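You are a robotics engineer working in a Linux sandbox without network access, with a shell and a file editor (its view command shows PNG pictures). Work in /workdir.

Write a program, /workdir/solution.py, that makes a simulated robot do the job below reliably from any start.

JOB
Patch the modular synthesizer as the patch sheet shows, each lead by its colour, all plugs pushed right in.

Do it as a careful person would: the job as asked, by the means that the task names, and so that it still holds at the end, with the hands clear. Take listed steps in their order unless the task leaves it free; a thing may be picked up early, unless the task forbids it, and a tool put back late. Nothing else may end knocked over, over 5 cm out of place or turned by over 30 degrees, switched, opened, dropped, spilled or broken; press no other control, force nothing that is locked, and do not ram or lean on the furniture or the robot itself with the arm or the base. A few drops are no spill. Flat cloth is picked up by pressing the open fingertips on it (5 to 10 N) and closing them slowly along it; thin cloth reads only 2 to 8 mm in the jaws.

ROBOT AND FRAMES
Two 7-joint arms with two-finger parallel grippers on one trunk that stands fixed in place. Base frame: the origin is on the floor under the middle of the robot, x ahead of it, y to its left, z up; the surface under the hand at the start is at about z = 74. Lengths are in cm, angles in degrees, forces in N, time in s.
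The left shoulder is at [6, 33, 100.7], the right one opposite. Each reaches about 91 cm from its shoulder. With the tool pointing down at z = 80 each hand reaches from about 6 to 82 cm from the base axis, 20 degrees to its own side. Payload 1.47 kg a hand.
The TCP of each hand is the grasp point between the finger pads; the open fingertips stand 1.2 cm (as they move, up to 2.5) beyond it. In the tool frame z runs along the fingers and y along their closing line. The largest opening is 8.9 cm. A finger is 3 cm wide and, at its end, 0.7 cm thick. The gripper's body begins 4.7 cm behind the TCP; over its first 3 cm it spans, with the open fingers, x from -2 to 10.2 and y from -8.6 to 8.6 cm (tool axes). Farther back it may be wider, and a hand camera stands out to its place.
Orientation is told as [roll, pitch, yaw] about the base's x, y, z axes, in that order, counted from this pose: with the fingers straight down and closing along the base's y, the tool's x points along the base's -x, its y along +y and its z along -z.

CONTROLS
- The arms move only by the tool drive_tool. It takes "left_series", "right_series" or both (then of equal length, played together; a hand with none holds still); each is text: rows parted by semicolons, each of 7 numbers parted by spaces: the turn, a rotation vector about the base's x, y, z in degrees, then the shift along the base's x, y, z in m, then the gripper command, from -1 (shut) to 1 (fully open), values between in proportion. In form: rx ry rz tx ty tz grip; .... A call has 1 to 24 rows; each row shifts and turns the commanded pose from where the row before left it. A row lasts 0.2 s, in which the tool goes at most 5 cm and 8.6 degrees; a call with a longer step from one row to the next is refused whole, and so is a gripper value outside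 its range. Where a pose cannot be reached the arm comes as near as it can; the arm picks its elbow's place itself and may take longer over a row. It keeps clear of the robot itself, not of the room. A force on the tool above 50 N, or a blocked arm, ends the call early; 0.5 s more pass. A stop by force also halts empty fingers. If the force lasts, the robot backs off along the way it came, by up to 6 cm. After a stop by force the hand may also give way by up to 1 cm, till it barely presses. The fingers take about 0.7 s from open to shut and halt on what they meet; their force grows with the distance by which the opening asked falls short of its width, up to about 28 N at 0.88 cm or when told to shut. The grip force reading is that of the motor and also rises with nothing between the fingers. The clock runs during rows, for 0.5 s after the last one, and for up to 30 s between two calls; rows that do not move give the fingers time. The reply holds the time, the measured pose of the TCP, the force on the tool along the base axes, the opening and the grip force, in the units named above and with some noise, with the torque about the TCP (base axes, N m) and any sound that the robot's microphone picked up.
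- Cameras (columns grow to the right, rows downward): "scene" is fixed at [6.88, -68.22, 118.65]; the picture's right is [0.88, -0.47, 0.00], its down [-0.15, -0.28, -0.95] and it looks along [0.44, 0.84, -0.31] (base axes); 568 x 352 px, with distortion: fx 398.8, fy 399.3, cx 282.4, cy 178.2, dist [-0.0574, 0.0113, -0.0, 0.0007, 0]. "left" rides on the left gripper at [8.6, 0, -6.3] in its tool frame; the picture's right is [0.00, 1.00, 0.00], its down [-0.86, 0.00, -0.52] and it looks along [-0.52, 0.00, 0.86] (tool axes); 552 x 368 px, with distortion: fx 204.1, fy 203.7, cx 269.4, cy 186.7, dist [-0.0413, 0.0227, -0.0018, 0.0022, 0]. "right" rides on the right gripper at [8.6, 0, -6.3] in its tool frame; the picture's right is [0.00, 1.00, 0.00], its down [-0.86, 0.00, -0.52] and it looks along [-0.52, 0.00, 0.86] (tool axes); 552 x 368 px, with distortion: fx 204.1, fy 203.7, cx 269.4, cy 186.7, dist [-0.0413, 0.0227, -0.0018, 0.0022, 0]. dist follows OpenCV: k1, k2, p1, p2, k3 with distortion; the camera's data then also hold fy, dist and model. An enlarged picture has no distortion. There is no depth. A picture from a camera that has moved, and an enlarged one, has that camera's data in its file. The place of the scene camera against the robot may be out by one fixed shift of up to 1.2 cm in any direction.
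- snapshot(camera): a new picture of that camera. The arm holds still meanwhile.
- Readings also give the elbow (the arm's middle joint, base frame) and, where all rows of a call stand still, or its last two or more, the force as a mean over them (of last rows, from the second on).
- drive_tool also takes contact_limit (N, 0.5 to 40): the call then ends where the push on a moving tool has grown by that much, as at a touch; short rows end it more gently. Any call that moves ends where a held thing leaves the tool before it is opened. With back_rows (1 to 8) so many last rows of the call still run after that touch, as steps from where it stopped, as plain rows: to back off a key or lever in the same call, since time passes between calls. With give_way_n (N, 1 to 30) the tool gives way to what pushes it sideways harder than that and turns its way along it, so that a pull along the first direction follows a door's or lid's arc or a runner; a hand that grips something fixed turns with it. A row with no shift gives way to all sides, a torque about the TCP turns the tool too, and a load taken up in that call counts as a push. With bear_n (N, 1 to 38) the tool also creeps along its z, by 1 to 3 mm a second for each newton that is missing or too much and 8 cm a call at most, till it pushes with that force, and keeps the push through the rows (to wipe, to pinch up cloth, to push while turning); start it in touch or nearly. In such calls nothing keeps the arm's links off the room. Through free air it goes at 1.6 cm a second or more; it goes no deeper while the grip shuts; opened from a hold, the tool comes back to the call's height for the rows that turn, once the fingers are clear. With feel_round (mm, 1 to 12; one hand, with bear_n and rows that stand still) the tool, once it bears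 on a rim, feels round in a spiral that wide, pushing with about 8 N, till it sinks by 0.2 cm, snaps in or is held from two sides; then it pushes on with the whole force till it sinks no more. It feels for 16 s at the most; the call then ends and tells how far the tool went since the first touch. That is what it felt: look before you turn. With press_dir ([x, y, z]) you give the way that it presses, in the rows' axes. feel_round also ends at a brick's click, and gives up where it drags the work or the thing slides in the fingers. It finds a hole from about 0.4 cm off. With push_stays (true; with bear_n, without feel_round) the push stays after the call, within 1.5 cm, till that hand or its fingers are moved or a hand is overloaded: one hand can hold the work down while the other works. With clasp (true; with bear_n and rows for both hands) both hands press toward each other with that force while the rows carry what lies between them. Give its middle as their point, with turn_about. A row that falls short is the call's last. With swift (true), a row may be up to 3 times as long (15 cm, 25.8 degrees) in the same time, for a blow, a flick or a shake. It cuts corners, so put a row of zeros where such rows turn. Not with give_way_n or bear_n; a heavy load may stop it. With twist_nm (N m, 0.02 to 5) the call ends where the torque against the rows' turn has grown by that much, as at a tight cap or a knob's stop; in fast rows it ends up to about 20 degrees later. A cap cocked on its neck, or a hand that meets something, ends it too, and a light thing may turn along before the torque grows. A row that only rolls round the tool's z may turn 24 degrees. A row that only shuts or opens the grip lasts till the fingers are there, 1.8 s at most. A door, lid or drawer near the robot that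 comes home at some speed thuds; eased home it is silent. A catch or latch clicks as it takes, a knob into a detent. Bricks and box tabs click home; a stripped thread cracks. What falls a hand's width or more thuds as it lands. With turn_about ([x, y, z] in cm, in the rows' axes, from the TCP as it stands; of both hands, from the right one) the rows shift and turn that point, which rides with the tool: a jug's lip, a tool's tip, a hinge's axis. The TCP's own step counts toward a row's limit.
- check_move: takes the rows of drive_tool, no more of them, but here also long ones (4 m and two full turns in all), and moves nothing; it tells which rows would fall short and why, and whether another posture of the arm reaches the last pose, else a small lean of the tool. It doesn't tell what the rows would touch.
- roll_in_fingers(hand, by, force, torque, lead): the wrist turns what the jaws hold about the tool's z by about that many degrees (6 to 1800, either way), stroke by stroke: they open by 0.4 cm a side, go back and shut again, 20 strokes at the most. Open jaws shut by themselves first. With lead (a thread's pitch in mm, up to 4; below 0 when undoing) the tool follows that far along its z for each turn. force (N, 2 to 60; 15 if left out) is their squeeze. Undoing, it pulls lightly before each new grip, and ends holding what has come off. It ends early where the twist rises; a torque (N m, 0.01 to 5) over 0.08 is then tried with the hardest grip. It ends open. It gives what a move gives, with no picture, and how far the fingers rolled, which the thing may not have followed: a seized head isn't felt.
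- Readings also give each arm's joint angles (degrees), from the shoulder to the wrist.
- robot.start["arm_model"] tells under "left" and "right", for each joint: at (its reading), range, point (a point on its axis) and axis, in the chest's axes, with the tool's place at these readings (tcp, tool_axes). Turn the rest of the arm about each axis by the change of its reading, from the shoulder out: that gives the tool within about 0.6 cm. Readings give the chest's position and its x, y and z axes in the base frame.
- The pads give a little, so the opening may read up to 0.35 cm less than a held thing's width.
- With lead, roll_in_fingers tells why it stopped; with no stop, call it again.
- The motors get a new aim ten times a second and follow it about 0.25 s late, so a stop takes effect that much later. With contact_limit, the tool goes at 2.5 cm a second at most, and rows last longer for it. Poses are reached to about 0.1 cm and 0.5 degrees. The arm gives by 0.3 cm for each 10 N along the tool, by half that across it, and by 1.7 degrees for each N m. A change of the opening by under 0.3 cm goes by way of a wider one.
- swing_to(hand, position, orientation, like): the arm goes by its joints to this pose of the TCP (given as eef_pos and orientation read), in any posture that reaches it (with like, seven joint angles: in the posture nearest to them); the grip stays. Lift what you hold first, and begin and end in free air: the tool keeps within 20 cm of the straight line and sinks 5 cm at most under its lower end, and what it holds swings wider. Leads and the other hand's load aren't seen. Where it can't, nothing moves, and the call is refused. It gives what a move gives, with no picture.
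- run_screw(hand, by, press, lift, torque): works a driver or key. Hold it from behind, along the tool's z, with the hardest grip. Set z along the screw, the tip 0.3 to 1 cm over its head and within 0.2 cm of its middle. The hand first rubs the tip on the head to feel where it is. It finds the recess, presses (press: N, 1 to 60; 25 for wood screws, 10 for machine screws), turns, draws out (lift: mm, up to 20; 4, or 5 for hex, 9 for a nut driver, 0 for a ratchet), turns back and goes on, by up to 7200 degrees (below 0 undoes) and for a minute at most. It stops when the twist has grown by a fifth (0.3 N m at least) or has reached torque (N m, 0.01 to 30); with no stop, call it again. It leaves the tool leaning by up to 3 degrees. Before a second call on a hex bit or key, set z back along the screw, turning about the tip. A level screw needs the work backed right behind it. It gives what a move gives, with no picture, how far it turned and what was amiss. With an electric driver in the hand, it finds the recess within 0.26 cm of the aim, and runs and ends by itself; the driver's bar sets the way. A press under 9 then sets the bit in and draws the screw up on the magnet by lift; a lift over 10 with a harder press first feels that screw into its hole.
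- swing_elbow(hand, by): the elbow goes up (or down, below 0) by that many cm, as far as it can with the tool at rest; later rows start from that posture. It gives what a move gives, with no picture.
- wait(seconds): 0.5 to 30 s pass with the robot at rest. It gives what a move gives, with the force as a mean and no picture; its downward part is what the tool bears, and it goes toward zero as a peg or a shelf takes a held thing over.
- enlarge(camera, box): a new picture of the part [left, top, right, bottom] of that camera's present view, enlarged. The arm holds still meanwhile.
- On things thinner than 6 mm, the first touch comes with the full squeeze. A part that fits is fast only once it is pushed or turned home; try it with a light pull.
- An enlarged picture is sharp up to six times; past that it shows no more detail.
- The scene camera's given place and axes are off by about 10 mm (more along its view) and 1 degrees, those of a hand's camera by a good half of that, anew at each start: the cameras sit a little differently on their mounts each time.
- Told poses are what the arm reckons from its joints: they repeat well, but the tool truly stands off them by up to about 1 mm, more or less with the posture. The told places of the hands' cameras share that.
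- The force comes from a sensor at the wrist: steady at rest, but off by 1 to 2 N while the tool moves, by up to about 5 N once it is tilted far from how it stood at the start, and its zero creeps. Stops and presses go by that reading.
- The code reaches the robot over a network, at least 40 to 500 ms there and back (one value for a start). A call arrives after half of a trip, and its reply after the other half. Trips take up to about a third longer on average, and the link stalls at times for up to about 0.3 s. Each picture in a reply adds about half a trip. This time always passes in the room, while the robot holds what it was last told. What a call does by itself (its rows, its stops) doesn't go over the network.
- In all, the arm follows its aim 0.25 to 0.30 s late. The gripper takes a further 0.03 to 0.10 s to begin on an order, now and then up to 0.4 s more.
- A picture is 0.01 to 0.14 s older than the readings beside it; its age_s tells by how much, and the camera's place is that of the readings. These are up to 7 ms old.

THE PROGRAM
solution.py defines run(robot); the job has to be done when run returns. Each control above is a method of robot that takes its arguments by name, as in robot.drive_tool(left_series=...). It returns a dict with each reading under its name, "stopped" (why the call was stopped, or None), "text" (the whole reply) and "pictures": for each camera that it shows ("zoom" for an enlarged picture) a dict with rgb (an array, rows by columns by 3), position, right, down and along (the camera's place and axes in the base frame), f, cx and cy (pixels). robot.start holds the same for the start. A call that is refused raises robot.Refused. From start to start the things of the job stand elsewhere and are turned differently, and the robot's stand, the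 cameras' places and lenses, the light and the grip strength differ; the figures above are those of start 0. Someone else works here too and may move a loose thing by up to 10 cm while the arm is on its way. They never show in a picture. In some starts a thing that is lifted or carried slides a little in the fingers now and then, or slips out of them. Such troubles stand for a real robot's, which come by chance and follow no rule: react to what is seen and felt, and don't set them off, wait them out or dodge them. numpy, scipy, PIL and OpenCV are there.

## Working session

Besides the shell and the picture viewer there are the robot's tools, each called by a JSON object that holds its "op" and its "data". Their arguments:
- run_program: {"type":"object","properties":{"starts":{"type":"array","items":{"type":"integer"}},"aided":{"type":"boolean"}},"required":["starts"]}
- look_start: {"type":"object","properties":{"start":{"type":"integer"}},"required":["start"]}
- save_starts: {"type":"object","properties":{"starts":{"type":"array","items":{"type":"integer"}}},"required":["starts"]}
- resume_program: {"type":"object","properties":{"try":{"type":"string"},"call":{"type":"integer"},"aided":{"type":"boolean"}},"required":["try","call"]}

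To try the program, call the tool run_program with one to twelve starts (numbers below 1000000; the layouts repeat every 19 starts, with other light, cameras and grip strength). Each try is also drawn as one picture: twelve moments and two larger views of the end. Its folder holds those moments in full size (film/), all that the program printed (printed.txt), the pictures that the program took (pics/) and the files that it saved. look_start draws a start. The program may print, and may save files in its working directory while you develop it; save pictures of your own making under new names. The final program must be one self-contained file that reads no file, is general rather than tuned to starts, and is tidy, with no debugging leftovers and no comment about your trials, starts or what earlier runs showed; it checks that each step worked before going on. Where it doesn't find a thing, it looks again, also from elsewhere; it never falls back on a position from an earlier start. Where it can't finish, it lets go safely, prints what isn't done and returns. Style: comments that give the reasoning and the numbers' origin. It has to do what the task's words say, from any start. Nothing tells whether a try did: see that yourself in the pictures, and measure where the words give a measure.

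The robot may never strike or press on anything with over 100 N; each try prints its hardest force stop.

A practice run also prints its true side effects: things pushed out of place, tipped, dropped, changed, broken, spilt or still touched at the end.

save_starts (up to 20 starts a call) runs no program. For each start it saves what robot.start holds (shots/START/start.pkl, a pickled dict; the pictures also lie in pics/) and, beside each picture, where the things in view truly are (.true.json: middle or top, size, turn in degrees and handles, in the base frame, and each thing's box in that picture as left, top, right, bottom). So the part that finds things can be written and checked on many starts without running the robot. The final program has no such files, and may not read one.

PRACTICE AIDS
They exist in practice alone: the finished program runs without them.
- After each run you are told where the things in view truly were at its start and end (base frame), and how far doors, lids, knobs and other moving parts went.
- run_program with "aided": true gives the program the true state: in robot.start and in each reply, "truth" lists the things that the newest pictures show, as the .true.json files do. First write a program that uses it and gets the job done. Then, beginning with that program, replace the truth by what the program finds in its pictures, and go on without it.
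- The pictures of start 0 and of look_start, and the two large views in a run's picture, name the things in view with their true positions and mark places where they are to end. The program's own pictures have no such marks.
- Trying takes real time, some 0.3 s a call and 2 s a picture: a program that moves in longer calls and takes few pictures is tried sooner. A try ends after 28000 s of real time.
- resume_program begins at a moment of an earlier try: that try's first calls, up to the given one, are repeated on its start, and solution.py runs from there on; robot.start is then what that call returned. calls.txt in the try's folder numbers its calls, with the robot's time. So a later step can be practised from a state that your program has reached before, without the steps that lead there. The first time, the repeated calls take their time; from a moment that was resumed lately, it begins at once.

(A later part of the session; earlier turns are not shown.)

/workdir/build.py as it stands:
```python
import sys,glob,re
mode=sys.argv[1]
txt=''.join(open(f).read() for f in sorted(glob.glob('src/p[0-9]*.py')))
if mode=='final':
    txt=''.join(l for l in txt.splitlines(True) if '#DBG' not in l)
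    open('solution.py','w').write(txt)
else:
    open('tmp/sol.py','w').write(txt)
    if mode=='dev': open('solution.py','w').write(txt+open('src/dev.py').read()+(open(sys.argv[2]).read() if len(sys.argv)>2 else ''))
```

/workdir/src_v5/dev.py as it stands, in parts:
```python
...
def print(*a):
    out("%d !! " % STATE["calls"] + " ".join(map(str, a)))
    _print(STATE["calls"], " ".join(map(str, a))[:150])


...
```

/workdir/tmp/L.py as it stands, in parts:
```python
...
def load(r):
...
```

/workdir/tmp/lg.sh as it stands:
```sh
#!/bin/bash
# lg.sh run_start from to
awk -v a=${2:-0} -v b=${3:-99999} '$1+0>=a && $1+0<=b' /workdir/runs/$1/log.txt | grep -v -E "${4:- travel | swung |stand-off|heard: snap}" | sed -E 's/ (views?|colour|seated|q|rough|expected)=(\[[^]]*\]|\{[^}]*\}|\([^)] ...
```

```bash
cd /workdir && python3 tmp/L.py 3 1.0 37.229:142,144,146,163,165,167; python3 - <<'E'
import pickle
C=pickle.load(open('/workdir/runs/037_start229/calls.pkl','rb'))
for n,name,kw,r in C:
    if n in (152,153,154): print(n,[l for l in r['text'].split('\n') if not l.startswith(('right','chest'))])
E
grep -l "passed its limit" runs/0[23]*/log.txt; grep -h "passed its limit" runs/0[23]*/log.txt | cut -c1-120
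```

```text
152 ['clock: 284.2', 'left_eef_pos: [40.89, 10.67, 77.05]', 'left_orientation: [-0.1, 0.2, 78.1]', 'left_wrist_force: [-0.2, -0.1, -0.4]', 'left_wrist_torque: [-0.02, -0.02, -0.01]', 'left_opening: 0.24', 'left_finger_force: 27.7', 'left_joint angles: [3.0, 13.1, 28.3, 140.5, -12.6, 28.3, -60.2]', 'left_elbow: [16.98, 29.9, 128.18]', "left joints allow a turn about the tool's z of: [150.0, -250.0]"]
153 ['clock: 286.3', 'left_eef_pos: [40.9, 9.47, 79.43]', 'left_orientation: [-0.2, 0.2, 78.0]', 'left_wrist_force: [0.1, -0.4, -0.3]', 'left_wrist_torque: [0.04, 0.01, 0.0]', 'left_opening: 0.24', 'left_finger_force: 27.8', 'left_joint angles: [2.9, 9.9, 30.4, 139.1, -9.1, 32.3, -61.4]', 'left_elbow: [15.4, 29.9, 128.8]', "left joints allow a turn about the tool's z of: [150.0, -240.0]", 'stops so far: 1, the hardest at 50 N', 'stopped in row 2 (left hand): the force on the tool passed its limit at 50 N (the readings are from after the stop); the commanded pose is now the measured one']
154 ['clock: 288.3', 'left_eef_pos: [40.9, 10.82, 77.06]', 'left_orientation: [-0.3, -0.3, 78.1]', 'left_wrist_force: [-0.2, -0.2, -0.1]', 'left_wrist_torque: [0.03, -0.02, 0.0]', 'left_opening: 0.24', 'left_finger_force: 27.6', 'left_joint angles: [3.3, 12.9, 27.9, 140.7, -13.4, 28.4, -59.5]', 'left_elbow: [16.91, 29.9, 128.2]', "left joints allow a turn about the tool's z of: [150.0, -250.0]", 'stops so far: 1, the hardest at 50 N']
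runs/037_start229/log.txt
153 !! Setback: stopped in row 2 (left hand): the force on the tool passed its limit at 50 N (the readings are from afte
```

View /workdir/tmp/m.png

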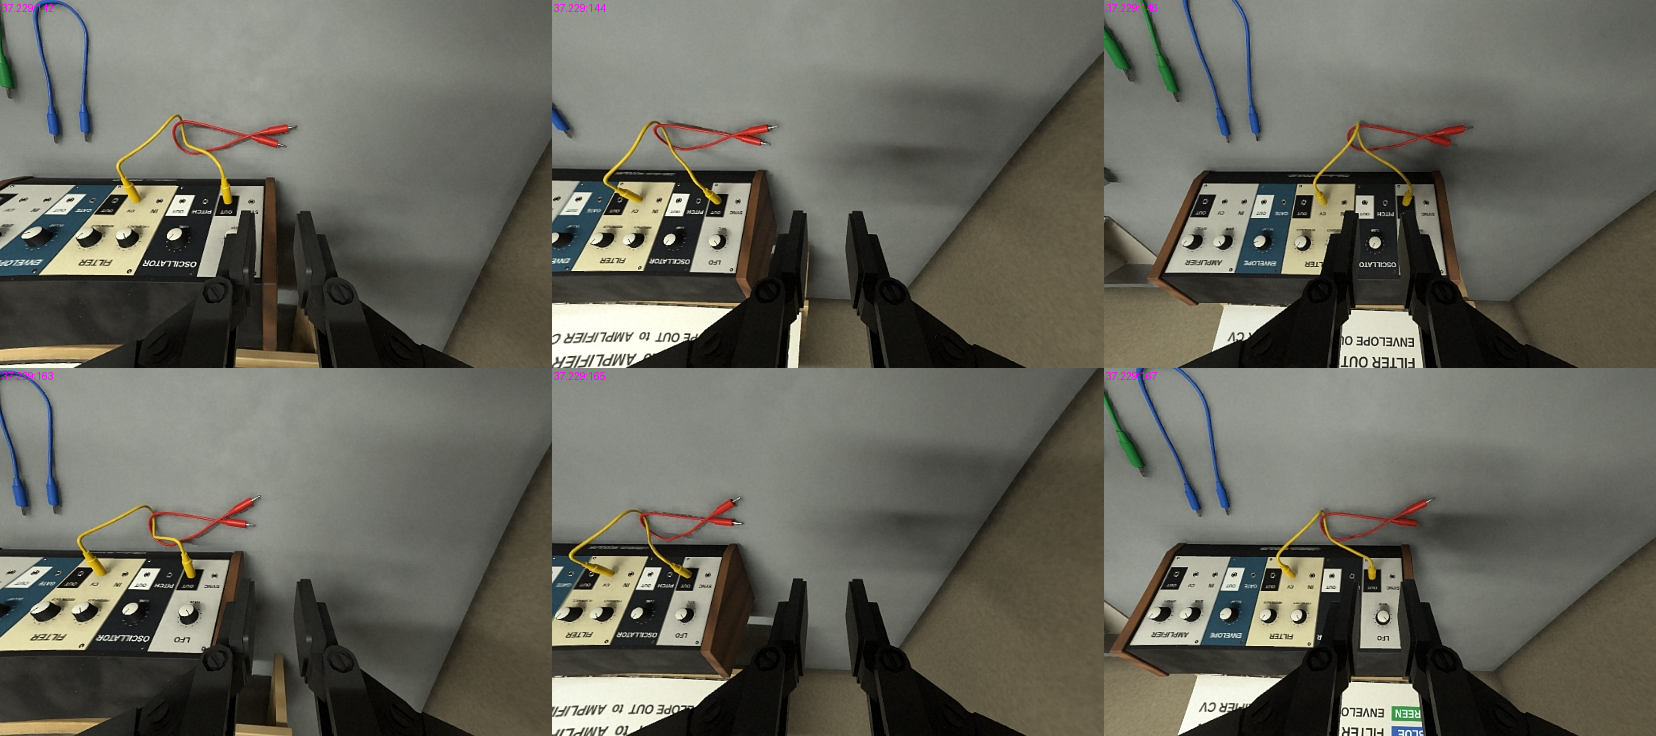

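```bash
cd /workdir && python3 build.py dev && awk 'length>120 && !/#DBG/' src/p*.py; python3 -c "print([(s,s%19) for s in (220,239,233,234,238,243,241,248,258,230,231,232)])"
```

```text
[(220, 11), (239, 11), (233, 5), (234, 6), (238, 10), (243, 15), (241, 13), (248, 1), (258, 11), (230, 2), (231, 3), (232, 4)]
```

{"op": "run_program", "data": {"starts": [220,239,233,234,238,243,241,248], "aided": true}}

```text
start 220: the program ran to its end; ended at 773 s after 449 calls; force stops 0; side effects: none; picture: runs/038_start220/film.png
truly, at the start (base frame, cm): yellow synth lead middle [47.7, 20.2, 74.3]; yellow mini plug middle [53.8, 26.4, 74.5], turned -61.0 degrees; yellow mini plug middle [57.0, 23.1, 74.5], turned -61.0 degrees; red synth lead middle [39.4, 9.9, 74.3]; red mini plug middle [48.8, 7.1, 74.5], turned -119.0 degrees; red mini plug middle [45.7, 3.9, 74.5], turned -119.0 degrees; blue synth lead middle [41.0, -11.4, 74.3]; blue mini plug middle [49.6, -11.0, 74.5], turned -103.0 degrees; blue mini plug middle [49.8, -15.5, 74.5], turned -103.0 degrees; green synth lead middle [52.0, -26.9, 74.3]; green mini plug middle [61.7, -27.0, 74.5], turned -103.0 degrees; green mini plug middle [59.6, -31.0, 74.5], turned -103.0 degrees; oscillator tune knob middle [62.1, 8.0, 85.9], turned to 25.0 degrees (shut -140.0, open 140.0); lfo rate knob middle [63.0, 13.9, 85.9], turned to -40.0 degrees (shut -140.0, open 140.0); filter frequency knob middle [61.3, 2.7, 85.9], turned to -40.0 degrees (shut -140.0, open 140.0); filter resonance knob middle [60.7, -1.5, 85.9], turned to 25.0 degrees (shut -140.0, open 140.0)
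truly, at the end (base frame, cm): yellow synth lead middle [53.4, 6.8, 79.0]; yellow mini plug middle [58.1, 1.0, 80.6], turned -78.0 degrees; yellow mini plug middle [59.9, 12.9, 80.6], turned -99.0 degrees; red synth lead middle [50.4, 7.3, 81.4]; red mini plug middle [59.0, 6.9, 80.6], turned -104.0 degrees; red mini plug middle [58.6, 4.0, 80.6], turned -127.0 degrees; blue synth lead middle [49.2, -4.4, 80.0]; blue mini plug middle [57.7, -2.0, 80.6], turned -99.0 degrees; blue mini plug middle [56.3, -10.9, 80.6], turned -117.0 degrees; green synth lead middle [51.0, -7.9, 79.4]; green mini plug middle [56.8, -7.9, 80.6], turned -22.0 degrees; green mini plug middle [55.9, -13.8, 80.6], turned -98.0 degrees; amplifier offset knob middle [58.4, -16.3, 85.9], turned to 25.0 degrees (shut -140.0, open 140.0); amplifier gain knob middle [59.1, -12.2, 85.9], turned to -40.0 degrees (shut -140.0, open 140.0)
truly, parts that move: oscillator tune knob turns from -140 (shut) to 140 (open) degrees: 25 at the start, 25 to 25 on the way, 25 at the end; lfo rate knob turns from -140 (shut) to 140 (open) degrees: -40 at the start, -40 to -40 on the way, -40 at the end; filter frequency knob turns from -140 (shut) to 140 (open) degrees: -40 at the start, -40 to -40 on the way, -40 at the end; filter resonance knob turns from -140 (shut) to 140 (open) degrees: 25 at the start, 25 to 25 on the way, 25 at the end; amplifier offset knob turns from -140 (shut) to 140 (open) degrees: 25 at the start, 25 to 25 on the way, 25 at the end; amplifier gain knob turns from -140 (shut) to 140 (open) degrees: -40 at the start, -40 to -40 on the way, -40 at the end; envelope decay knob turns from -140 (shut) to 140 (open) degrees: 70 at the start, 70 to 70 on the way, 70 at the end
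449 in: 8 worst 0.10
449 All plugs are right in.

start 239: the program ran to its end; ended at 705 s after 435 calls; force stops 0; side effects: none; picture: runs/038_start239/film.png
truly, at the start (base frame, cm): yellow synth lead middle [47.7, 20.3, 74.3]; yellow mini plug middle [53.8, 26.4, 74.5], turned -61.0 degrees; yellow mini plug middle [57.0, 23.1, 74.5], turned -61.0 degrees; red synth lead middle [39.4, 9.9, 74.3]; red mini plug middle [48.8, 7.2, 74.5], turned -119.0 degrees; red mini plug middle [45.7, 3.9, 74.5], turned -119.0 degrees; blue synth lead middle [41.0, -11.3, 74.3]; blue mini plug middle [49.6, -10.9, 74.5], turned -103.0 degrees; blue mini plug middle [49.8, -15.5, 74.5], turned -103.0 degrees; green synth lead middle [52.0, -26.9, 74.3]; green mini plug middle [61.7, -27.0, 74.5], turned -103.0 degrees; green mini plug middle [59.6, -31.0, 74.5], turned -103.0 degrees; amplifier offset knob middle [58.4, -16.3, 85.9], turned to 25.0 degrees (shut -140.0, open 140.0); amplifier gain knob middle [59.0, -12.2, 85.9], turned to -40.0 degrees (shut -140.0, open 140.0); envelope decay knob middle [59.9, -6.8, 85.9], turned to 70.0 degrees (shut -140.0, open 140.0); filter resonance knob middle [60.7, -1.5, 85.9], turned to 25.0 degrees (shut -140.0, open 140.0)
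truly, at the end (base frame, cm): yellow synth lead middle [53.2, 6.9, 79.4]; yellow mini plug middle [58.1, 1.0, 80.6], turned -74.0 degrees; yellow mini plug middle [59.9, 12.9, 80.6], turned -95.0 degrees; red synth lead middle [50.4, 7.3, 81.5]; red mini plug middle [59.0, 7.0, 80.6], turned -106.0 degrees; red mini plug middle [58.6, 4.0, 80.6], turned -130.0 degrees; blue synth lead middle [49.3, -4.4, 79.8]; blue mini plug middle [57.7, -1.9, 80.6], turned -96.0 degrees; blue mini plug middle [56.3, -10.8, 80.6], turned -116.0 degrees; green synth lead middle [51.0, -7.8, 79.4]; green mini plug middle [56.8, -7.9, 80.6], turned -25.0 degrees; green mini plug middle [55.9, -13.8, 80.6], turned -99.0 degrees; amplifier offset knob middle [58.4, -16.3, 85.9], turned to 25.0 degrees (shut -140.0, open 140.0); amplifier gain knob middle [59.1, -12.2, 85.9], turned to -40.0 degrees (shut -140.0, open 140.0)
truly, parts that move: amplifier offset knob turns from -140 (shut) to 140 (open) degrees: 25 at the start, 25 to 25 on the way, 25 at the end; amplifier gain knob turns from -140 (shut) to 140 (open) degrees: -40 at the start, -40 to -40 on the way, -40 at the end; envelope decay knob turns from -140 (shut) to 140 (open) degrees: 70 at the start, 70 to 70 on the way, 70 at the end; filter resonance knob turns from -140 (shut) to 140 (open) degrees: 25 at the start, 25 to 25 on the way, 25 at the end; lfo rate knob turns from -140 (shut) to 140 (open) degrees: -40 at the start, -40 to -40 on the way, -40 at the end; oscillator tune knob turns from -140 (shut) to 140 (open) degrees: 25 at the start, 25 to 25 on the way, 25 at the end; filter frequency knob turns from -140 (shut) to 140 (open) degrees: -40 at the start, -40 to -40 on the way, -40 at the end
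435 in: 8 worst 0.14
435 All plugs are right in.

start 233: the program ran to its end; ended at 1024 s after 523 calls; force stops 0; side effects: none; picture: runs/038_start233/film.png
truly, at the start (base frame, cm): yellow synth lead middle [42.5, 28.6, 74.3]; yellow mini plug middle [51.1, 27.2, 74.5], turned -115.0 degrees; yellow mini plug middle [50.3, 22.7, 74.5], turned -115.0 degrees; red synth lead middle [39.1, 1.2, 74.3]; red mini plug middle [47.9, 5.6, 74.5], turned -76.0 degrees; red mini plug middle [47.8, 1.0, 74.5], turned -76.0 degrees; blue synth lead middle [36.4, -6.8, 74.3]; blue mini plug middle [45.0, -6.3, 74.5], turned -102.0 degrees; blue mini plug middle [45.3, -10.9, 74.5], turned -102.0 degrees; green synth lead middle [42.1, -32.8, 74.3]; green mini plug middle [51.9, -32.9, 74.5], turned -103.0 degrees; green mini plug middle [49.7, -36.9, 74.5], turned -103.0 degrees; lfo rate knob middle [58.6, 12.1, 85.9], turned to -40.0 degrees (shut -140.0, open 140.0); amplifier offset knob middle [57.9, -18.5, 85.9], turned to 25.0 degrees (shut -140.0, open 140.0); amplifier gain knob middle [58.0, -14.3, 85.9], turned to -40.0 degrees (shut -140.0, open 140.0); oscillator tune knob middle [58.5, 6.1, 85.9], turned to 25.0 degrees (shut -140.0, open 140.0)
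truly, at the end (base frame, cm): yellow synth lead middle [52.3, 4.0, 79.0]; yellow mini plug middle [55.7, 10.6, 80.6], turned -93.0 degrees; yellow mini plug middle [55.4, -1.4, 80.6], turned -143.0 degrees; red synth lead middle [48.0, 2.5, 79.0]; red mini plug middle [55.6, 4.6, 80.6], turned -81.0 degrees; red mini plug middle [55.5, 1.6, 80.6], turned -92.0 degrees; blue synth lead middle [47.0, -7.8, 80.8]; blue mini plug middle [55.4, -4.4, 80.6], turned -92.0 degrees; blue mini plug middle [55.1, -13.4, 80.6], turned -108.0 degrees; green synth lead middle [47.6, -11.7, 81.1]; green mini plug middle [55.1, -16.4, 80.6], turned -91.0 degrees; green mini plug middle [55.2, -10.4, 80.6], turned -108.0 degrees; amplifier offset knob middle [57.9, -18.5, 85.9], turned to 25.0 degrees (shut -140.0, open 140.0); amplifier gain knob middle [58.0, -14.3, 85.9], turned to -40.0 degrees (shut -140.0, open 140.0); lfo rate knob middle [58.7, 12.1, 85.9], turned to -40.0 degrees (shut -140.0, open 140.0)
truly, parts that move: lfo rate knob turns from -140 (shut) to 140 (open) degrees: -40 at the start, -40 to -40 on the way, -40 at the end; amplifier offset knob turns from -140 (shut) to 140 (open) degrees: 25 at the start, 25 to 25 on the way, 25 at the end; amplifier gain knob turns from -140 (shut) to 140 (open) degrees: -40 at the start, -40 to -40 on the way, -40 at the end; oscillator tune knob turns from -140 (shut) to 140 (open) degrees: 25 at the start, 25 to 25 on the way, 25 at the end; envelope decay knob turns from -140 (shut) to 140 (open) degrees: 70 at the start, 70 to 70 on the way, 70 at the end; filter resonance knob turns from -140 (shut) to 140 (open) degrees: 25 at the start, 25 to 25 on the way, 25 at the end; filter frequency knob turns from -140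 (shut) to 140 (open) degrees: -40 at the start, -40 to -40 on the way, -40 at the end
239 Setback: the fingers missed the red lead.
523 in: 8 worst 0.14
523 All plugs are right in.

start 234: the program ran to its end; ended at 719 s after 464 calls; force stops 0; side effects: none; picture: runs/038_start234/film.png
truly, at the start (base frame, cm): yellow synth lead middle [44.8, 39.6, 74.3]; yellow mini plug middle [53.1, 37.0, 74.5], turned -123.0 degrees; yellow mini plug middle [51.7, 32.6, 74.5], turned -123.0 degrees; red synth lead middle [36.3, 18.4, 74.3]; red mini plug middle [46.0, 16.8, 74.5], turned -112.0 degrees; red mini plug middle [43.2, 13.2, 74.5], turned -112.0 degrees; blue synth lead middle [35.0, -16.3, 74.3]; blue mini plug middle [43.3, -13.9, 74.5], turned -90.0 degrees; blue mini plug middle [44.5, -18.3, 74.5], turned -90.0 degrees; green synth lead middle [46.6, -25.8, 74.3]; green mini plug middle [56.3, -26.8, 74.5], turned -108.0 degrees; green mini plug middle [53.8, -30.6, 74.5], turned -108.0 degrees; amplifier offset knob middle [55.3, -17.6, 85.9], turned to 25.0 degrees (shut -140.0, open 140.0); lfo rate knob middle [55.7, 13.0, 85.9], turned to -40.0 degrees (shut -140.0, open 140.0); amplifier gain knob middle [55.4, -13.4, 85.9], turned to -40.0 degrees (shut -140.0, open 140.0); envelope decay knob middle [55.4, -8.0, 85.9], turned to 70.0 degrees (shut -140.0, open 140.0)
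truly, at the end (base frame, cm): yellow synth lead middle [48.0, 4.6, 78.7]; yellow mini plug middle [52.7, -0.5, 80.6], turned -77.0 degrees; yellow mini plug middle [52.8, 11.5, 80.6], turned -86.0 degrees; red synth lead middle [47.2, 0.4, 79.8]; red mini plug middle [52.7, 5.5, 80.6], turned -88.0 degrees; red mini plug middle [52.7, 2.5, 80.6], turned -131.0 degrees; blue synth lead middle [44.7, -7.1, 79.7]; blue mini plug middle [52.6, -3.5, 80.6], turned -90.0 degrees; blue mini plug middle [52.5, -12.5, 80.6], turned -108.0 degrees; green synth lead middle [46.5, -10.3, 79.4]; green mini plug middle [52.5, -9.5, 80.6], turned -57.0 degrees; green mini plug middle [52.5, -15.5, 80.6], turned -90.0 degrees; amplifier offset knob middle [55.3, -17.6, 85.9], turned to 25.0 degrees (shut -140.0, open 140.0); amplifier gain knob middle [55.4, -13.4, 85.9], turned to -40.0 degrees (shut -140.0, open 140.0); lfo rate knob middle [55.7, 13.0, 85.9], turned to -40.0 degrees (shut -140.0, open 140.0); envelope decay knob middle [55.5, -8.0, 85.9], turned to 70.0 degrees (shut -140.0, open 140.0)
truly, parts that move: amplifier offset knob turns from -140 (shut) to 140 (open) degrees: 25 at the start, 25 to 25 on the way, 25 at the end; lfo rate knob turns from -140 (shut) to 140 (open) degrees: -40 at the start, -40 to -40 on the way, -40 at the end; amplifier gain knob turns from -140 (shut) to 140 (open) degrees: -40 at the start, -40 to -40 on the way, -40 at the end; envelope decay knob turns from -140 (shut) to 140 (open) degrees: 70 at the start, 70 to 70 on the way, 70 at the end; filter resonance knob turns from -140 (shut) to 140 (open) degrees: 25 at the start, 25 to 25 on the way, 25 at the end; filter frequency knob turns from -140 (shut) to 140 (open) degrees: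 -40 at the start, -40 to -40 on the way, -40 at the end; oscillator tune knob turns from -140 (shut) to 140 (open) degrees: 25 at the start, 25 to 25 on the way, 25 at the end
464 in: 8 worst 0.10
464 All plugs are right in.

start 238: the program ran to its end; ended at 793 s after 500 calls; force stops 0; side effects: none; picture: runs/038_start238/film.png
truly, at the start (base frame, cm): yellow synth lead middle [37.3, 28.0, 74.3]; yellow mini plug middle [45.6, 30.6, 74.5], turned -88.0 degrees; yellow mini plug middle [47.0, 26.2, 74.5], turned -88.0 degrees; red synth lead middle [41.0, 7.1, 74.3]; red mini plug middle [50.2, 10.6, 74.5], turned -82.0 degrees; red mini plug middle [49.7, 6.1, 74.5], turned -82.0 degrees; blue synth lead middle [39.1, -1.4, 74.3]; blue mini plug middle [47.1, 1.8, 74.5], turned -84.0 degrees; blue mini plug middle [48.8, -2.4, 74.5], turned -84.0 degrees; green synth lead middle [42.7, -18.7, 74.3]; green mini plug middle [51.1, -13.6, 74.5], turned -71.0 degrees; green mini plug middle [51.4, -18.1, 74.5], turned -71.0 degrees; amplifier offset knob middle [61.3, -12.4, 85.9], turned to 25.0 degrees (shut -140.0, open 140.0); amplifier gain knob middle [61.5, -8.2, 85.9], turned to -40.0 degrees (shut -140.0, open 140.0); envelope decay knob middle [61.7, -2.8, 85.9], turned to 70.0 degrees (shut -140.0, open 140.0); filter resonance knob middle [61.9, 2.6, 85.9], turned to 25.0 degrees (shut -140.0, open 140.0)
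truly, at the end (base frame, cm): yellow synth lead middle [54.2, 9.7, 78.8]; yellow mini plug middle [59.2, 4.8, 80.6], turned -70.0 degrees; yellow mini plug middle [59.7, 16.8, 80.6], turned -93.0 degrees; red synth lead middle [54.3, 7.3, 82.3]; red mini plug middle [59.4, 10.8, 80.6], turned -95.0 degrees; red mini plug middle [59.3, 7.8, 80.6], turned 65.0 degrees; blue synth lead middle [50.4, -2.7, 81.1]; blue mini plug middle [59.0, 1.8, 80.6], turned -67.0 degrees; blue mini plug middle [58.6, -7.2, 80.6], turned -93.0 degrees; green synth lead middle [50.1, -6.7, 81.2]; green mini plug middle [58.8, -4.2, 80.6], turned -91.0 degrees; green mini plug middle [58.5, -10.2, 80.6], turned -108.0 degrees
truly, parts that move: amplifier offset knob turns from -140 (shut) to 140 (open) degrees: 25 at the start, 25 to 25 on the way, 25 at the end; amplifier gain knob turns from -140 (shut) to 140 (open) degrees: -40 at the start, -40 to -40 on the way, -40 at the end; envelope decay knob turns from -140 (shut) to 140 (open) degrees: 70 at the start, 70 to 70 on the way, 70 at the end; filter resonance knob turns from -140 (shut) to 140 (open) degrees: 25 at the start, 25 to 25 on the way, 25 at the end; filter frequency knob turns from -140 (shut) to 140 (open) degrees: -40 at the start, -40 to -40 on the way, -40 at the end; oscillator tune knob turns from -140 (shut) to 140 (open) degrees: 25 at the start, 25 to 25 on the way, 25 at the end; lfo rate knob turns from -140 (shut) to 140 (open) degrees: -40 at the start, -40 to -40 on the way, -40 at the end
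186 Setback: the fingers missed the red lead.
254 Setback: the lead is caught on something.
500 in: 8 worst 0.14
500 All plugs are right in.

start 243: the program ran to its end; ended at 588 s after 402 calls; force stops 0; side effects: none; picture: runs/038_start243/film.png
truly, at the start (base frame, cm): yellow synth lead middle [39.8, 34.7, 74.3]; yellow mini plug middle [48.5, 35.1, 74.5], turned -103.0 degrees; yellow mini plug middle [48.7, 30.5, 74.5], turned -103.0 degrees; red synth lead middle [38.0, 17.0, 74.3]; red mini plug middle [47.6, 15.1, 74.5], turned -114.0 degrees; red mini plug middle [44.7, 11.5, 74.5], turned -114.0 degrees; blue synth lead middle [35.0, -5.9, 74.3]; blue mini plug middle [43.3, -8.5, 74.5], turned -122.0 degrees; blue mini plug middle [42.0, -12.8, 74.5], turned -122.0 degrees; green synth lead middle [39.7, -31.0, 74.3]; green mini plug middle [46.1, -23.6, 74.5], turned -53.0 degrees; green mini plug middle [47.8, -27.8, 74.5], turned -53.0 degrees; lfo rate knob middle [58.8, 18.5, 85.9], turned to -40.0 degrees (shut -140.0, open 140.0); oscillator tune knob middle [58.8, 12.5, 85.9], turned to 25.0 degrees (shut -140.0, open 140.0); filter frequency knob middle [58.9, 7.1, 85.9], turned to -40.0 degrees (shut -140.0, open 140.0); filter resonance knob middle [59.0, 2.9, 85.9], turned to 25.0 degrees (shut -140.0, open 140.0)
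truly, at the end (base frame, cm): yellow synth lead middle [52.5, 10.3, 79.1]; yellow mini plug middle [55.9, 16.9, 80.6], turned -90.0 degrees; yellow mini plug middle [56.0, 4.9, 80.6], turned -142.0 degrees; red synth lead middle [47.7, 8.3, 80.6]; red mini plug middle [56.0, 11.0, 80.6], turned -74.0 degrees; red mini plug middle [56.0, 7.9, 80.6], turned -87.0 degrees; blue synth lead middle [47.9, -1.9, 80.7]; blue mini plug middle [56.1, 1.9, 80.6], turned -89.0 degrees; blue mini plug middle [56.2, -7.0, 80.6], turned -106.0 degrees; green synth lead middle [48.7, -5.4, 81.2]; green mini plug middle [56.2, -10.0, 80.6], turned -83.0 degrees; green mini plug middle [56.2, -4.0, 80.6], turned -115.0 degrees; lfo rate knob middle [58.8, 18.5, 85.9], turned to -40.0 degrees (shut -140.0, open 140.0); oscillator tune knob middle [58.9, 12.5, 85.9], turned to 25.0 degrees (shut -140.0, open 140.0); microphone clip middle [46.5, -43.0, 76.6], turned -90.0 degrees; amplifier offset knob middle [59.2, -12.1, 85.9], turned to 25.0 degrees (shut -140.0, open 140.0)
truly, parts that move: lfo rate knob turns from -140 (shut) to 140 (open) degrees: -40 at the start, -40 to -40 on the way, -40 at the end; oscillator tune knob turns from -140 (shut) to 140 (open) degrees: 25 at the start, 25 to 25 on the way, 25 at the end; filter frequency knob turns from -140 (shut) to 140 (open) degrees: -40 at the start, -40 to -40 on the way, -40 at the end; filter resonance knob turns from -140 (shut) to 140 (open) degrees: 25 at the start, 25 to 25 on the way, 25 at the end; amplifier offset knob turns from -140 (shut) to 140 (open) degrees: 25 at the start, 25 to 25 on the way, 25 at the end; amplifier gain knob turns from -140 (shut) to 140 (open) degrees: -40 at the start, -40 to -40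 on the way, -40 at the end; envelope decay knob turns from -140 (shut) to 140 (open) degrees: 70 at the start, 70 to 70 on the way, 70 at the end
402 in: 8 worst 0.14
402 All plugs are right in.

start 241: the program ran to its end; ended at 685 s after 440 calls; force stops 0; side effects: none; picture: runs/038_start241/film.png
truly, at the start (base frame, cm): yellow synth lead middle [39.5, 31.6, 74.3]; yellow mini plug middle [47.9, 29.3, 74.5], turned -121.0 degrees; yellow mini plug middle [46.7, 24.9, 74.5], turned -121.0 degrees; red synth lead middle [28.1, -2.1, 74.2]; red mini plug middle [35.8, 4.0, 74.5], turned -64.0 degrees; red mini plug middle [36.6, -0.5, 74.5], turned -64.0 degrees; blue synth lead middle [26.8, -8.8, 74.4]; blue mini plug middle [34.4, -4.8, 74.6], turned -76.0 degrees; blue mini plug middle [36.6, -8.8, 74.5], turned -80.0 degrees; green synth lead middle [38.8, -23.8, 74.3]; green mini plug middle [47.8, -27.5, 74.5], turned -124.0 degrees; green mini plug middle [44.3, -30.4, 74.5], turned -124.0 degrees; amplifier offset knob middle [54.5, -16.0, 85.9], turned to 25.0 degrees (shut -140.0, open 140.0); amplifier gain knob middle [54.5, -11.8, 85.9], turned to -40.0 degrees (shut -140.0, open 140.0); lfo rate knob middle [54.0, 14.6, 85.9], turned to -40.0 degrees (shut -140.0, open 140.0); oscillator tune knob middle [54.1, 8.6, 85.9], turned to 25.0 degrees (shut -140.0, open 140.0)
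truly, at the end (base frame, cm): yellow synth lead middle [45.2, 6.2, 79.6]; yellow mini plug middle [51.4, 1.1, 80.6], turned -73.0 degrees; yellow mini plug middle [51.1, 13.1, 80.6], turned -89.0 degrees; red synth lead middle [42.7, 5.9, 81.2]; red mini plug middle [51.3, 7.1, 80.6], turned -90.0 degrees; red mini plug middle [51.3, 4.1, 80.6], turned -111.0 degrees; blue synth lead middle [43.3, -6.8, 80.3]; blue mini plug middle [51.4, -1.9, 80.6], turned -66.0 degrees; blue mini plug middle [51.6, -10.9, 80.6], turned -88.0 degrees; green synth lead middle [44.0, -9.4, 81.3]; green mini plug middle [51.6, -13.9, 80.6], turned -90.0 degrees; green mini plug middle [51.5, -7.9, 80.6], turned -112.0 degrees; amplifier offset knob middle [54.6, -16.0, 85.9], turned to 25.0 degrees (shut -140.0, open 140.0); lfo rate knob middle [54.0, 14.6, 85.9], turned to -40.0 degrees (shut -140.0, open 140.0); amplifier gain knob middle [54.5, -11.8, 85.9], turned to -40.0 degrees (shut -140.0, open 140.0); oscillator tune knob middle [54.1, 8.6, 85.9], turned to 25.0 degrees (shut -140.0, open 140.0)
truly, parts that move: amplifier offset knob turns from -140 (shut) to 140 (open) degrees: 25 at the start, 25 to 25 on the way, 25 at the end; amplifier gain knob turns from -140 (shut) to 140 (open) degrees: -40 at the start, -40 to -40 on the way, -40 at the end; lfo rate knob turns from -140 (shut) to 140 (open) degrees: -40 at the start, -40 to -40 on the way, -40 at the end; oscillator tune knob turns from -140 (shut) to 140 (open) degrees: 25 at the start, 25 to 25 on the way, 25 at the end; envelope decay knob turns from -140 (shut) to 140 (open) degrees: 70 at the start, 70 to 70 on the way, 70 at the end; filter resonance knob turns from -140 (shut) to 140 (open) degrees: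 25 at the start, 25 to 25 on the way, 25 at the end; filter frequency knob turns from -140 (shut) to 140 (open) degrees: -40 at the start, -40 to -40 on the way, -40 at the end
440 in: 8 worst 0.14
440 All plugs are right in.

start 248: the program ran to its end; ended at 732 s after 466 calls; force stops 0; side effects: none; picture: runs/038_start248/film.png
truly, at the start (base frame, cm): yellow synth lead middle [40.0, 33.4, 74.4]; yellow mini plug middle [46.2, 39.4, 74.5], turned -62.0 degrees; yellow mini plug middle [49.4, 36.2, 74.5], turned -62.0 degrees; red synth lead middle [37.9, 30.6, 74.3]; red mini plug middle [46.5, 26.0, 74.6], turned -128.0 degrees; red mini plug middle [43.5, 24.1, 74.5], turned -126.0 degrees; blue synth lead middle [33.2, -9.4, 74.3]; blue mini plug middle [41.8, -8.1, 74.5], turned -97.0 degrees; blue mini plug middle [42.4, -12.6, 74.5], turned -97.0 degrees; green synth lead middle [27.1, -17.4, 74.3]; green mini plug middle [36.9, -16.9, 74.5], turned -100.0 degrees; green mini plug middle [35.0, -21.1, 74.5], turned -100.0 degrees; amplifier gain knob middle [53.4, -10.8, 85.9], turned to -40.0 degrees (shut -140.0, open 140.0); envelope decay knob middle [53.0, -5.4, 85.9], turned to 70.0 degrees (shut -140.0, open 140.0); amplifier offset knob middle [53.8, -15.0, 85.9], turned to 25.0 degrees (shut -140.0, open 140.0); filter resonance knob middle [52.6, 0.0, 85.9], turned to 25.0 degrees (shut -140.0, open 140.0)
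truly, at the end (base frame, cm): yellow synth lead middle [42.3, 7.8, 80.2]; yellow mini plug middle [49.5, 1.9, 80.6], turned -82.0 degrees; yellow mini plug middle [48.6, 13.8, 80.6], turned -86.0 degrees; red synth lead middle [44.3, 7.6, 79.2]; red mini plug middle [49.3, 4.8, 80.6], turned 88.0 degrees; red mini plug middle [49.1, 7.8, 80.6], turned 10.0 degrees; blue synth lead middle [41.8, -5.4, 81.0]; blue mini plug middle [49.8, -1.1, 80.6], turned -91.0 degrees; blue mini plug middle [50.5, -10.1, 80.6], turned -112.0 degrees; green synth lead middle [41.9, -10.4, 81.5]; green mini plug middle [50.2, -7.1, 80.6], turned -92.0 degrees; green mini plug middle [50.7, -13.1, 80.6], turned -101.0 degrees; lfo rate knob middle [51.4, 15.6, 85.9], turned to -40.0 degrees (shut -140.0, open 140.0); amplifier offset knob middle [53.8, -15.0, 85.9], turned to 25.0 degrees (shut -140.0, open 140.0); oscillator tune knob middle [51.8, 9.6, 85.9], turned to 25.0 degrees (shut -140.0, open 140.0); microphone clip middle [41.5, -38.0, 76.6], turned -90.0 degrees
truly, parts that move: amplifier gain knob turns from -140 (shut) to 140 (open) degrees: -40 at the start, -40 to -40 on the way, -40 at the end; envelope decay knob turns from -140 (shut) to 140 (open) degrees: 70 at the start, 70 to 70 on the way, 70 at the end; amplifier offset knob turns from -140 (shut) to 140 (open) degrees: 25 at the start, 25 to 25 on the way, 25 at the end; filter resonance knob turns from -140 (shut) to 140 (open) degrees: 25 at the start, 25 to 25 on the way, 25 at the end; lfo rate knob turns from -140 (shut) to 140 (open) degrees: -40 at the start, -40 to -40 on the way, -40 at the end; oscillator tune knob turns from -140 (shut) to 140 (open) degrees: 25 at the start, 25 to 25 on the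 way, 25 at the end; filter frequency knob turns from -140 (shut) to 140 (open) degrees: -40 at the start, -40 to -40 on the way, -40 at the end
133 Setback: the lead is caught on something.
466 in: 8 worst 0.14
466 All plugs are right in.
```

```bash
cd /workdir && rm -rf src_v6 && cp -r src src_v6 && for r in 038_start233:170:330 038_start238:165:290 038_start248:105:215; do IFS=: read a b c <<<"$r"; echo == $a; W=210 bash tmp/lg.sh $a $b $c 'press|swung|travel|stand-off|in hand|heard'; done
```

```text
== 038_start233
189 t380 survey point=[46.32 4.77 74.41] plugs=[(47.50 0.87 74.51 y13.3 d0.2 s0.89) (47.60 5.42 74.49 y13.6 d1.5 s0.88)] TRUE [47.71 5.55 74.5 ] y14 d0 [47.61 0.95 74.5 ] y14 d0
189 t380 choice side=left jack=4 plug=(47.50 0.87 74.51 y13.3 d0.2 s0.89) crowd=0.00 merit=4.31
193 t388 fit plug=(47.63 0.95 74.47 y13.8 d0.6 s0.80) TRUE [47.71 5.55 74.5 ] y14 d0 [47.61 0.95 74.5 ] y14 d0
197 t396 grasp touched=True sunk=-0.05 flat=True opening=1.08 off=[0.03 0.01 0.05]
234 t456 survey point=[48.05 2.46 74.25] plugs=[(52.07 7.88 74.78 y21.3 d14.6 s0.87)] TRUE [52.13 7.9 74.8 ] y31 d13 [55.3 1.61 80.6 ] y-3 d24
234 t456 choice side=False jack=3 plug=(52.07 7.88 74.78 y21.3 d14.6 s0.87) crowd=136.00 merit=-0.42
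234 t456 re-lay side=left whole=False piece=(52.18 7.93 75.11 y22.2 d0.0 s1.00) behind=7.00 tool=[-1. 0. 0.] crowd=0 slide=4.22 spot=(47.81 12.30 74.53 y58.9 d0.0 s1.00)
239 t470 grasp touched=False sunk=-0.04 flat=False opening=0.0 off=[ 0.04 0.05 -0.05]
239 !! Setback: the fingers missed the red lead.
249 t493 survey point=[52.07 7.88 74.78] plugs=[(52.66 8.75 74.55 y33.2 d-0.6 s0.85)] TRUE [52.73 8.89 74.5 ] y33 d0 [55.3 1.61 80.6 ] y-2 d24
249 t493 choice side=False jack=3 plug=(52.66 8.75 74.55 y33.2 d-0.6 s0.85) crowd=54.00 merit=-0.56
249 t493 re-lay side=left whole=False piece=(52.72 8.65 74.53 y33.0 d0.0 s1.00) behind=9.00 tool=[-1. 0. 0.] crowd=0 slide=5.07 spot=(47.81 12.30 74.53 y58.9 d0.0 s1.00)
254 t507 grasp touched=True sunk=-0.07 flat=True opening=0.29 off=[0.08 0.01 0.08]
270 t549 survey point=[47.81 12.3 74.53] plugs=[(47.52 12.63 74.54 y62.6 d2.8 s0.88)] TRUE [47.62 12.82 74.6 ] y65 d3 [55.3 1.61 80.6 ] y-2 d23
270 t549 choice side=left jack=3 plug=(47.52 12.63 74.54 y62.6 d2.8 s0.88) crowd=0.00 merit=-1.03
274 t558 fit plug=(47.54 12.72 74.64 y63.1 d4.4 s0.82) TRUE [47.62 12.82 74.6 ] y65 d3 [55.3 1.61 80.6 ] y-2 d23
278 t566 grasp touched=False sunk=-0.05 flat=False opening=1.08 off=[0. 0.02 0.05]
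322 t652 calibrated side=right n=4 mount=[ 0.18 0.06 0.89 1.14 -0.58 -0.24] origin=[56.45 -2.86 80.11] yaw=-1.41 wall=48.75
== 038_start238
176 t257 survey point=[51.1 9.75 74.21] plugs=[(52.65 5.14 74.81 y-41.9 d10.5 s0.76)] TRUE [59.2 10.81 80.6 ] y-4 d23 [52.96 5.04 74.7 ] y-45 d8
176 t257 choice side=False jack=4 plug=(52.65 5.14 74.81 y-41.9 d10.5 s0.76) crowd=40.00 merit=-0.48
176 t257 re-lay side=left whole=False piece=(52.88 5.12 74.96 y-40.0 d0.0 s1.00) behind=9.00 tool=[-1. 0. 0.] crowd=0 slide=5.67 spot=(52.10 24.70 74.53 y63.5 d0.0 s1.00)
186 t275 grasp touched=False sunk=-0.01 flat=False opening=0.0 off=[ 0.02 -0.03 0.01]
186 !! Setback: the fingers missed the red lead.
199 t302 survey point=[52.65 5.14 74.81] plugs=[(53.42 4.28 74.51 y-46.8 d-0.8 s0.92)] TRUE [59.2 10.81 80.6 ] y-4 d23 [53.46 4.24 74.5 ] y-46 d0
199 t302 choice side=False jack=4 plug=(53.42 4.28 74.51 y-46.8 d-0.8 s0.92) crowd=53.00 merit=-0.58
199 t302 re-lay side=left whole=False piece=(53.53 4.39 74.53 y-45.1 d0.0 s1.00) behind=9.00 tool=[-1. 0. 0.] crowd=0 slide=6.16 spot=(52.10 24.70 74.53 y63.5 d0.0 s1.00)
209 t324 grasp touched=True sunk=-0.06 flat=True opening=0.32 off=[ 0.04 -0.05 0.01]
232 t370 survey point=[53.86 18.15 76.54] plugs=[(54.02 17.66 74.71 y-49.5 d12.9 s0.78)] TRUE [59.2 10.81 80.6 ] y-4 d24 [54.01 17.32 74.8 ] y64 d13
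232 t370 choice side=right jack=4 plug=(54.02 17.66 74.71 y-49.5 d12.9 s0.78) crowd=0.00 merit=-0.76
244 t393 calibrated side=right n=4 mount=[-0.2 0.42 1.51 -0.36 0.14 0.69] origin=[60.09 3.31 80.11] yaw=-2.48 wall=58.75
248 t399 fit plug=(54.01 17.61 74.77 y-51.2 d13.6 s0.68) TRUE [59.2 10.81 80.6 ] y-4 d24 [54.01 17.32 74.8 ] y64 d13
252 t407 grasp touched=False sunk=0.07 flat=False opening=1.04 off=[-0.01 -0.05 -0.01]
254 t414 caught force=[ 1.5 -2.7 -1. ] at=[50.67 19.74 90.31] aim=[49.91 20.15 92.47]
254 !! Setback: the lead is caught on something.
269 t446 survey point=[53.16 12.91 74.36] plugs=[(53.84 17.63 75.07 y-50.8 d-5.0 s0.80)] TRUE [59.2 10.81 80.6 ] y-4 d23 [54.06 17.18 75.2 ] y144 d-8
269 t446 choice side=left jack=4 plug=(53.84 17.63 75.07 y-50.8 d-5.0 s0.80) crowd=0.00 merit=-0.74
275 t458 fit plug=(53.71 17.59 75.17 y-54.8 d-8.3 s0.56) TRUE [59.2 10.81 80.6 ] y-4 d23 [54.06 17.18 75.2 ] y144 d-8
279 t465 grasp touched=False sunk=0.03 flat=False opening=1.04 off=[ 0.08 -0.08 0. ]
== 038_start248
124 t189 survey point=[43.66 25.08 74.42] plugs=[(40.64 19.61 74.86 y104.1 d0.1 s0.72) (42.12 18.26 74.79 y80.1 d-1.9 s0.71)] TRUE [40.57 20.2 74.6 ] y-80 d3 [42.34 18.8 74.5 ] y-102 d0
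124 t189 choice side=None jack=3 plug=(42.12 18.26 74.79 y80.1 d-1.9 s0.71) crowd=0.60 merit=8.64
124 t189 choice side=None jack=4 plug=(42.12 18.26 74.79 y80.1 d-1.9 s0.71) crowd=0.60 merit=8.34
124 t189 choice side=None jack=3 plug=(40.64 19.61 74.86 y104.1 d0.1 s0.72) crowd=3.00 merit=-15.15
124 t189 choice side=None jack=4 plug=(40.64 19.61 74.86 y104.1 d0.1 s0.72) crowd=3.00 merit=-18.45
124 t189 re-lay side=left whole=False piece=(42.66 19.79 74.53 y79.3 d0.0 s1.00) behind=12.00 tool=[-1. 0. 0.] crowd=0 slide=-0.00 spot=(39.86 23.68 74.53 y34.5 d0.0 s1.00)
129 t202 grasp touched=True sunk=0.01 flat=True opening=0.24 off=[ 0.09 -0.02 -0.01]
133 t210 caught force=[ 2.8 -0.9 0. ] at=[35.43 11.16 85.56] aim=[29.86 18.27 85.45]
133 !! Setback: the lead is caught on something.
147 t247 survey point=[39.86 23.68 74.53] plugs=[(40.09 21.83 74.63 y84.0 d0.9 s0.91) (39.24 17.27 75.05 y88.0 d20.5 s0.84)] TRUE [40.21 22.4 74.5 ] y-94 d0 [39.38 17.59 75. ] y-154 d21
147 t247 choice side=left jack=3 plug=(39.24 17.27 75.05 y88.0 d20.5 s0.84) crowd=0.00 merit=8.72
151 t254 fit plug=(39.13 17.29 75.25 y88.8 d21.4 s0.57) TRUE [40.21 22.4 74.5 ] y-94 d0 [39.38 17.59 75. ] y-154 d21
155 t261 grasp touched=False sunk=0.11 flat=False opening=1.08 off=[ 0. 0.06 -0.12]
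190 t309 survey point=[40.91 13.43 74.42] plugs=[(40.15 20.21 74.60 y101.9 d5.2 s0.90)] TRUE [40.17 20.7 74.6 ] y-81 d3 [49.14 7.6 80.6 ] y101 d24
190 t309 choice side=None jack=4 plug=(40.15 20.21 74.60 y101.9 d5.2 s0.90) crowd=0.00 merit=-1.88
190 t309 re-lay side=left whole=False piece=(40.15 20.21 74.53 y101.9 d0.0 s1.00) behind=3.00 tool=[ 1. -0. -0.] crowd=0 slide=-0.00 spot=(34.11 20.21 74.53 y94.5 d0.0 s1.00)
197 t327 grasp touched=True sunk=0.01 flat=True opening=1.08 off=[-0.01 0.05 -0.01]
215 t367 survey point=[34.11 20.21 74.53] plugs=[(33.92 19.73 74.91 y132.1 d0.2 s0.90)] TRUE [33.67 20.15 74.6 ] y-50 d5 [49.14 7.6 80.6 ] y102 d24
215 t367 choice side=left jack=4 plug=(33.92 19.73 74.91 y132.1 d0.2 s0.90) crowd=0.00 merit=-1.82
```

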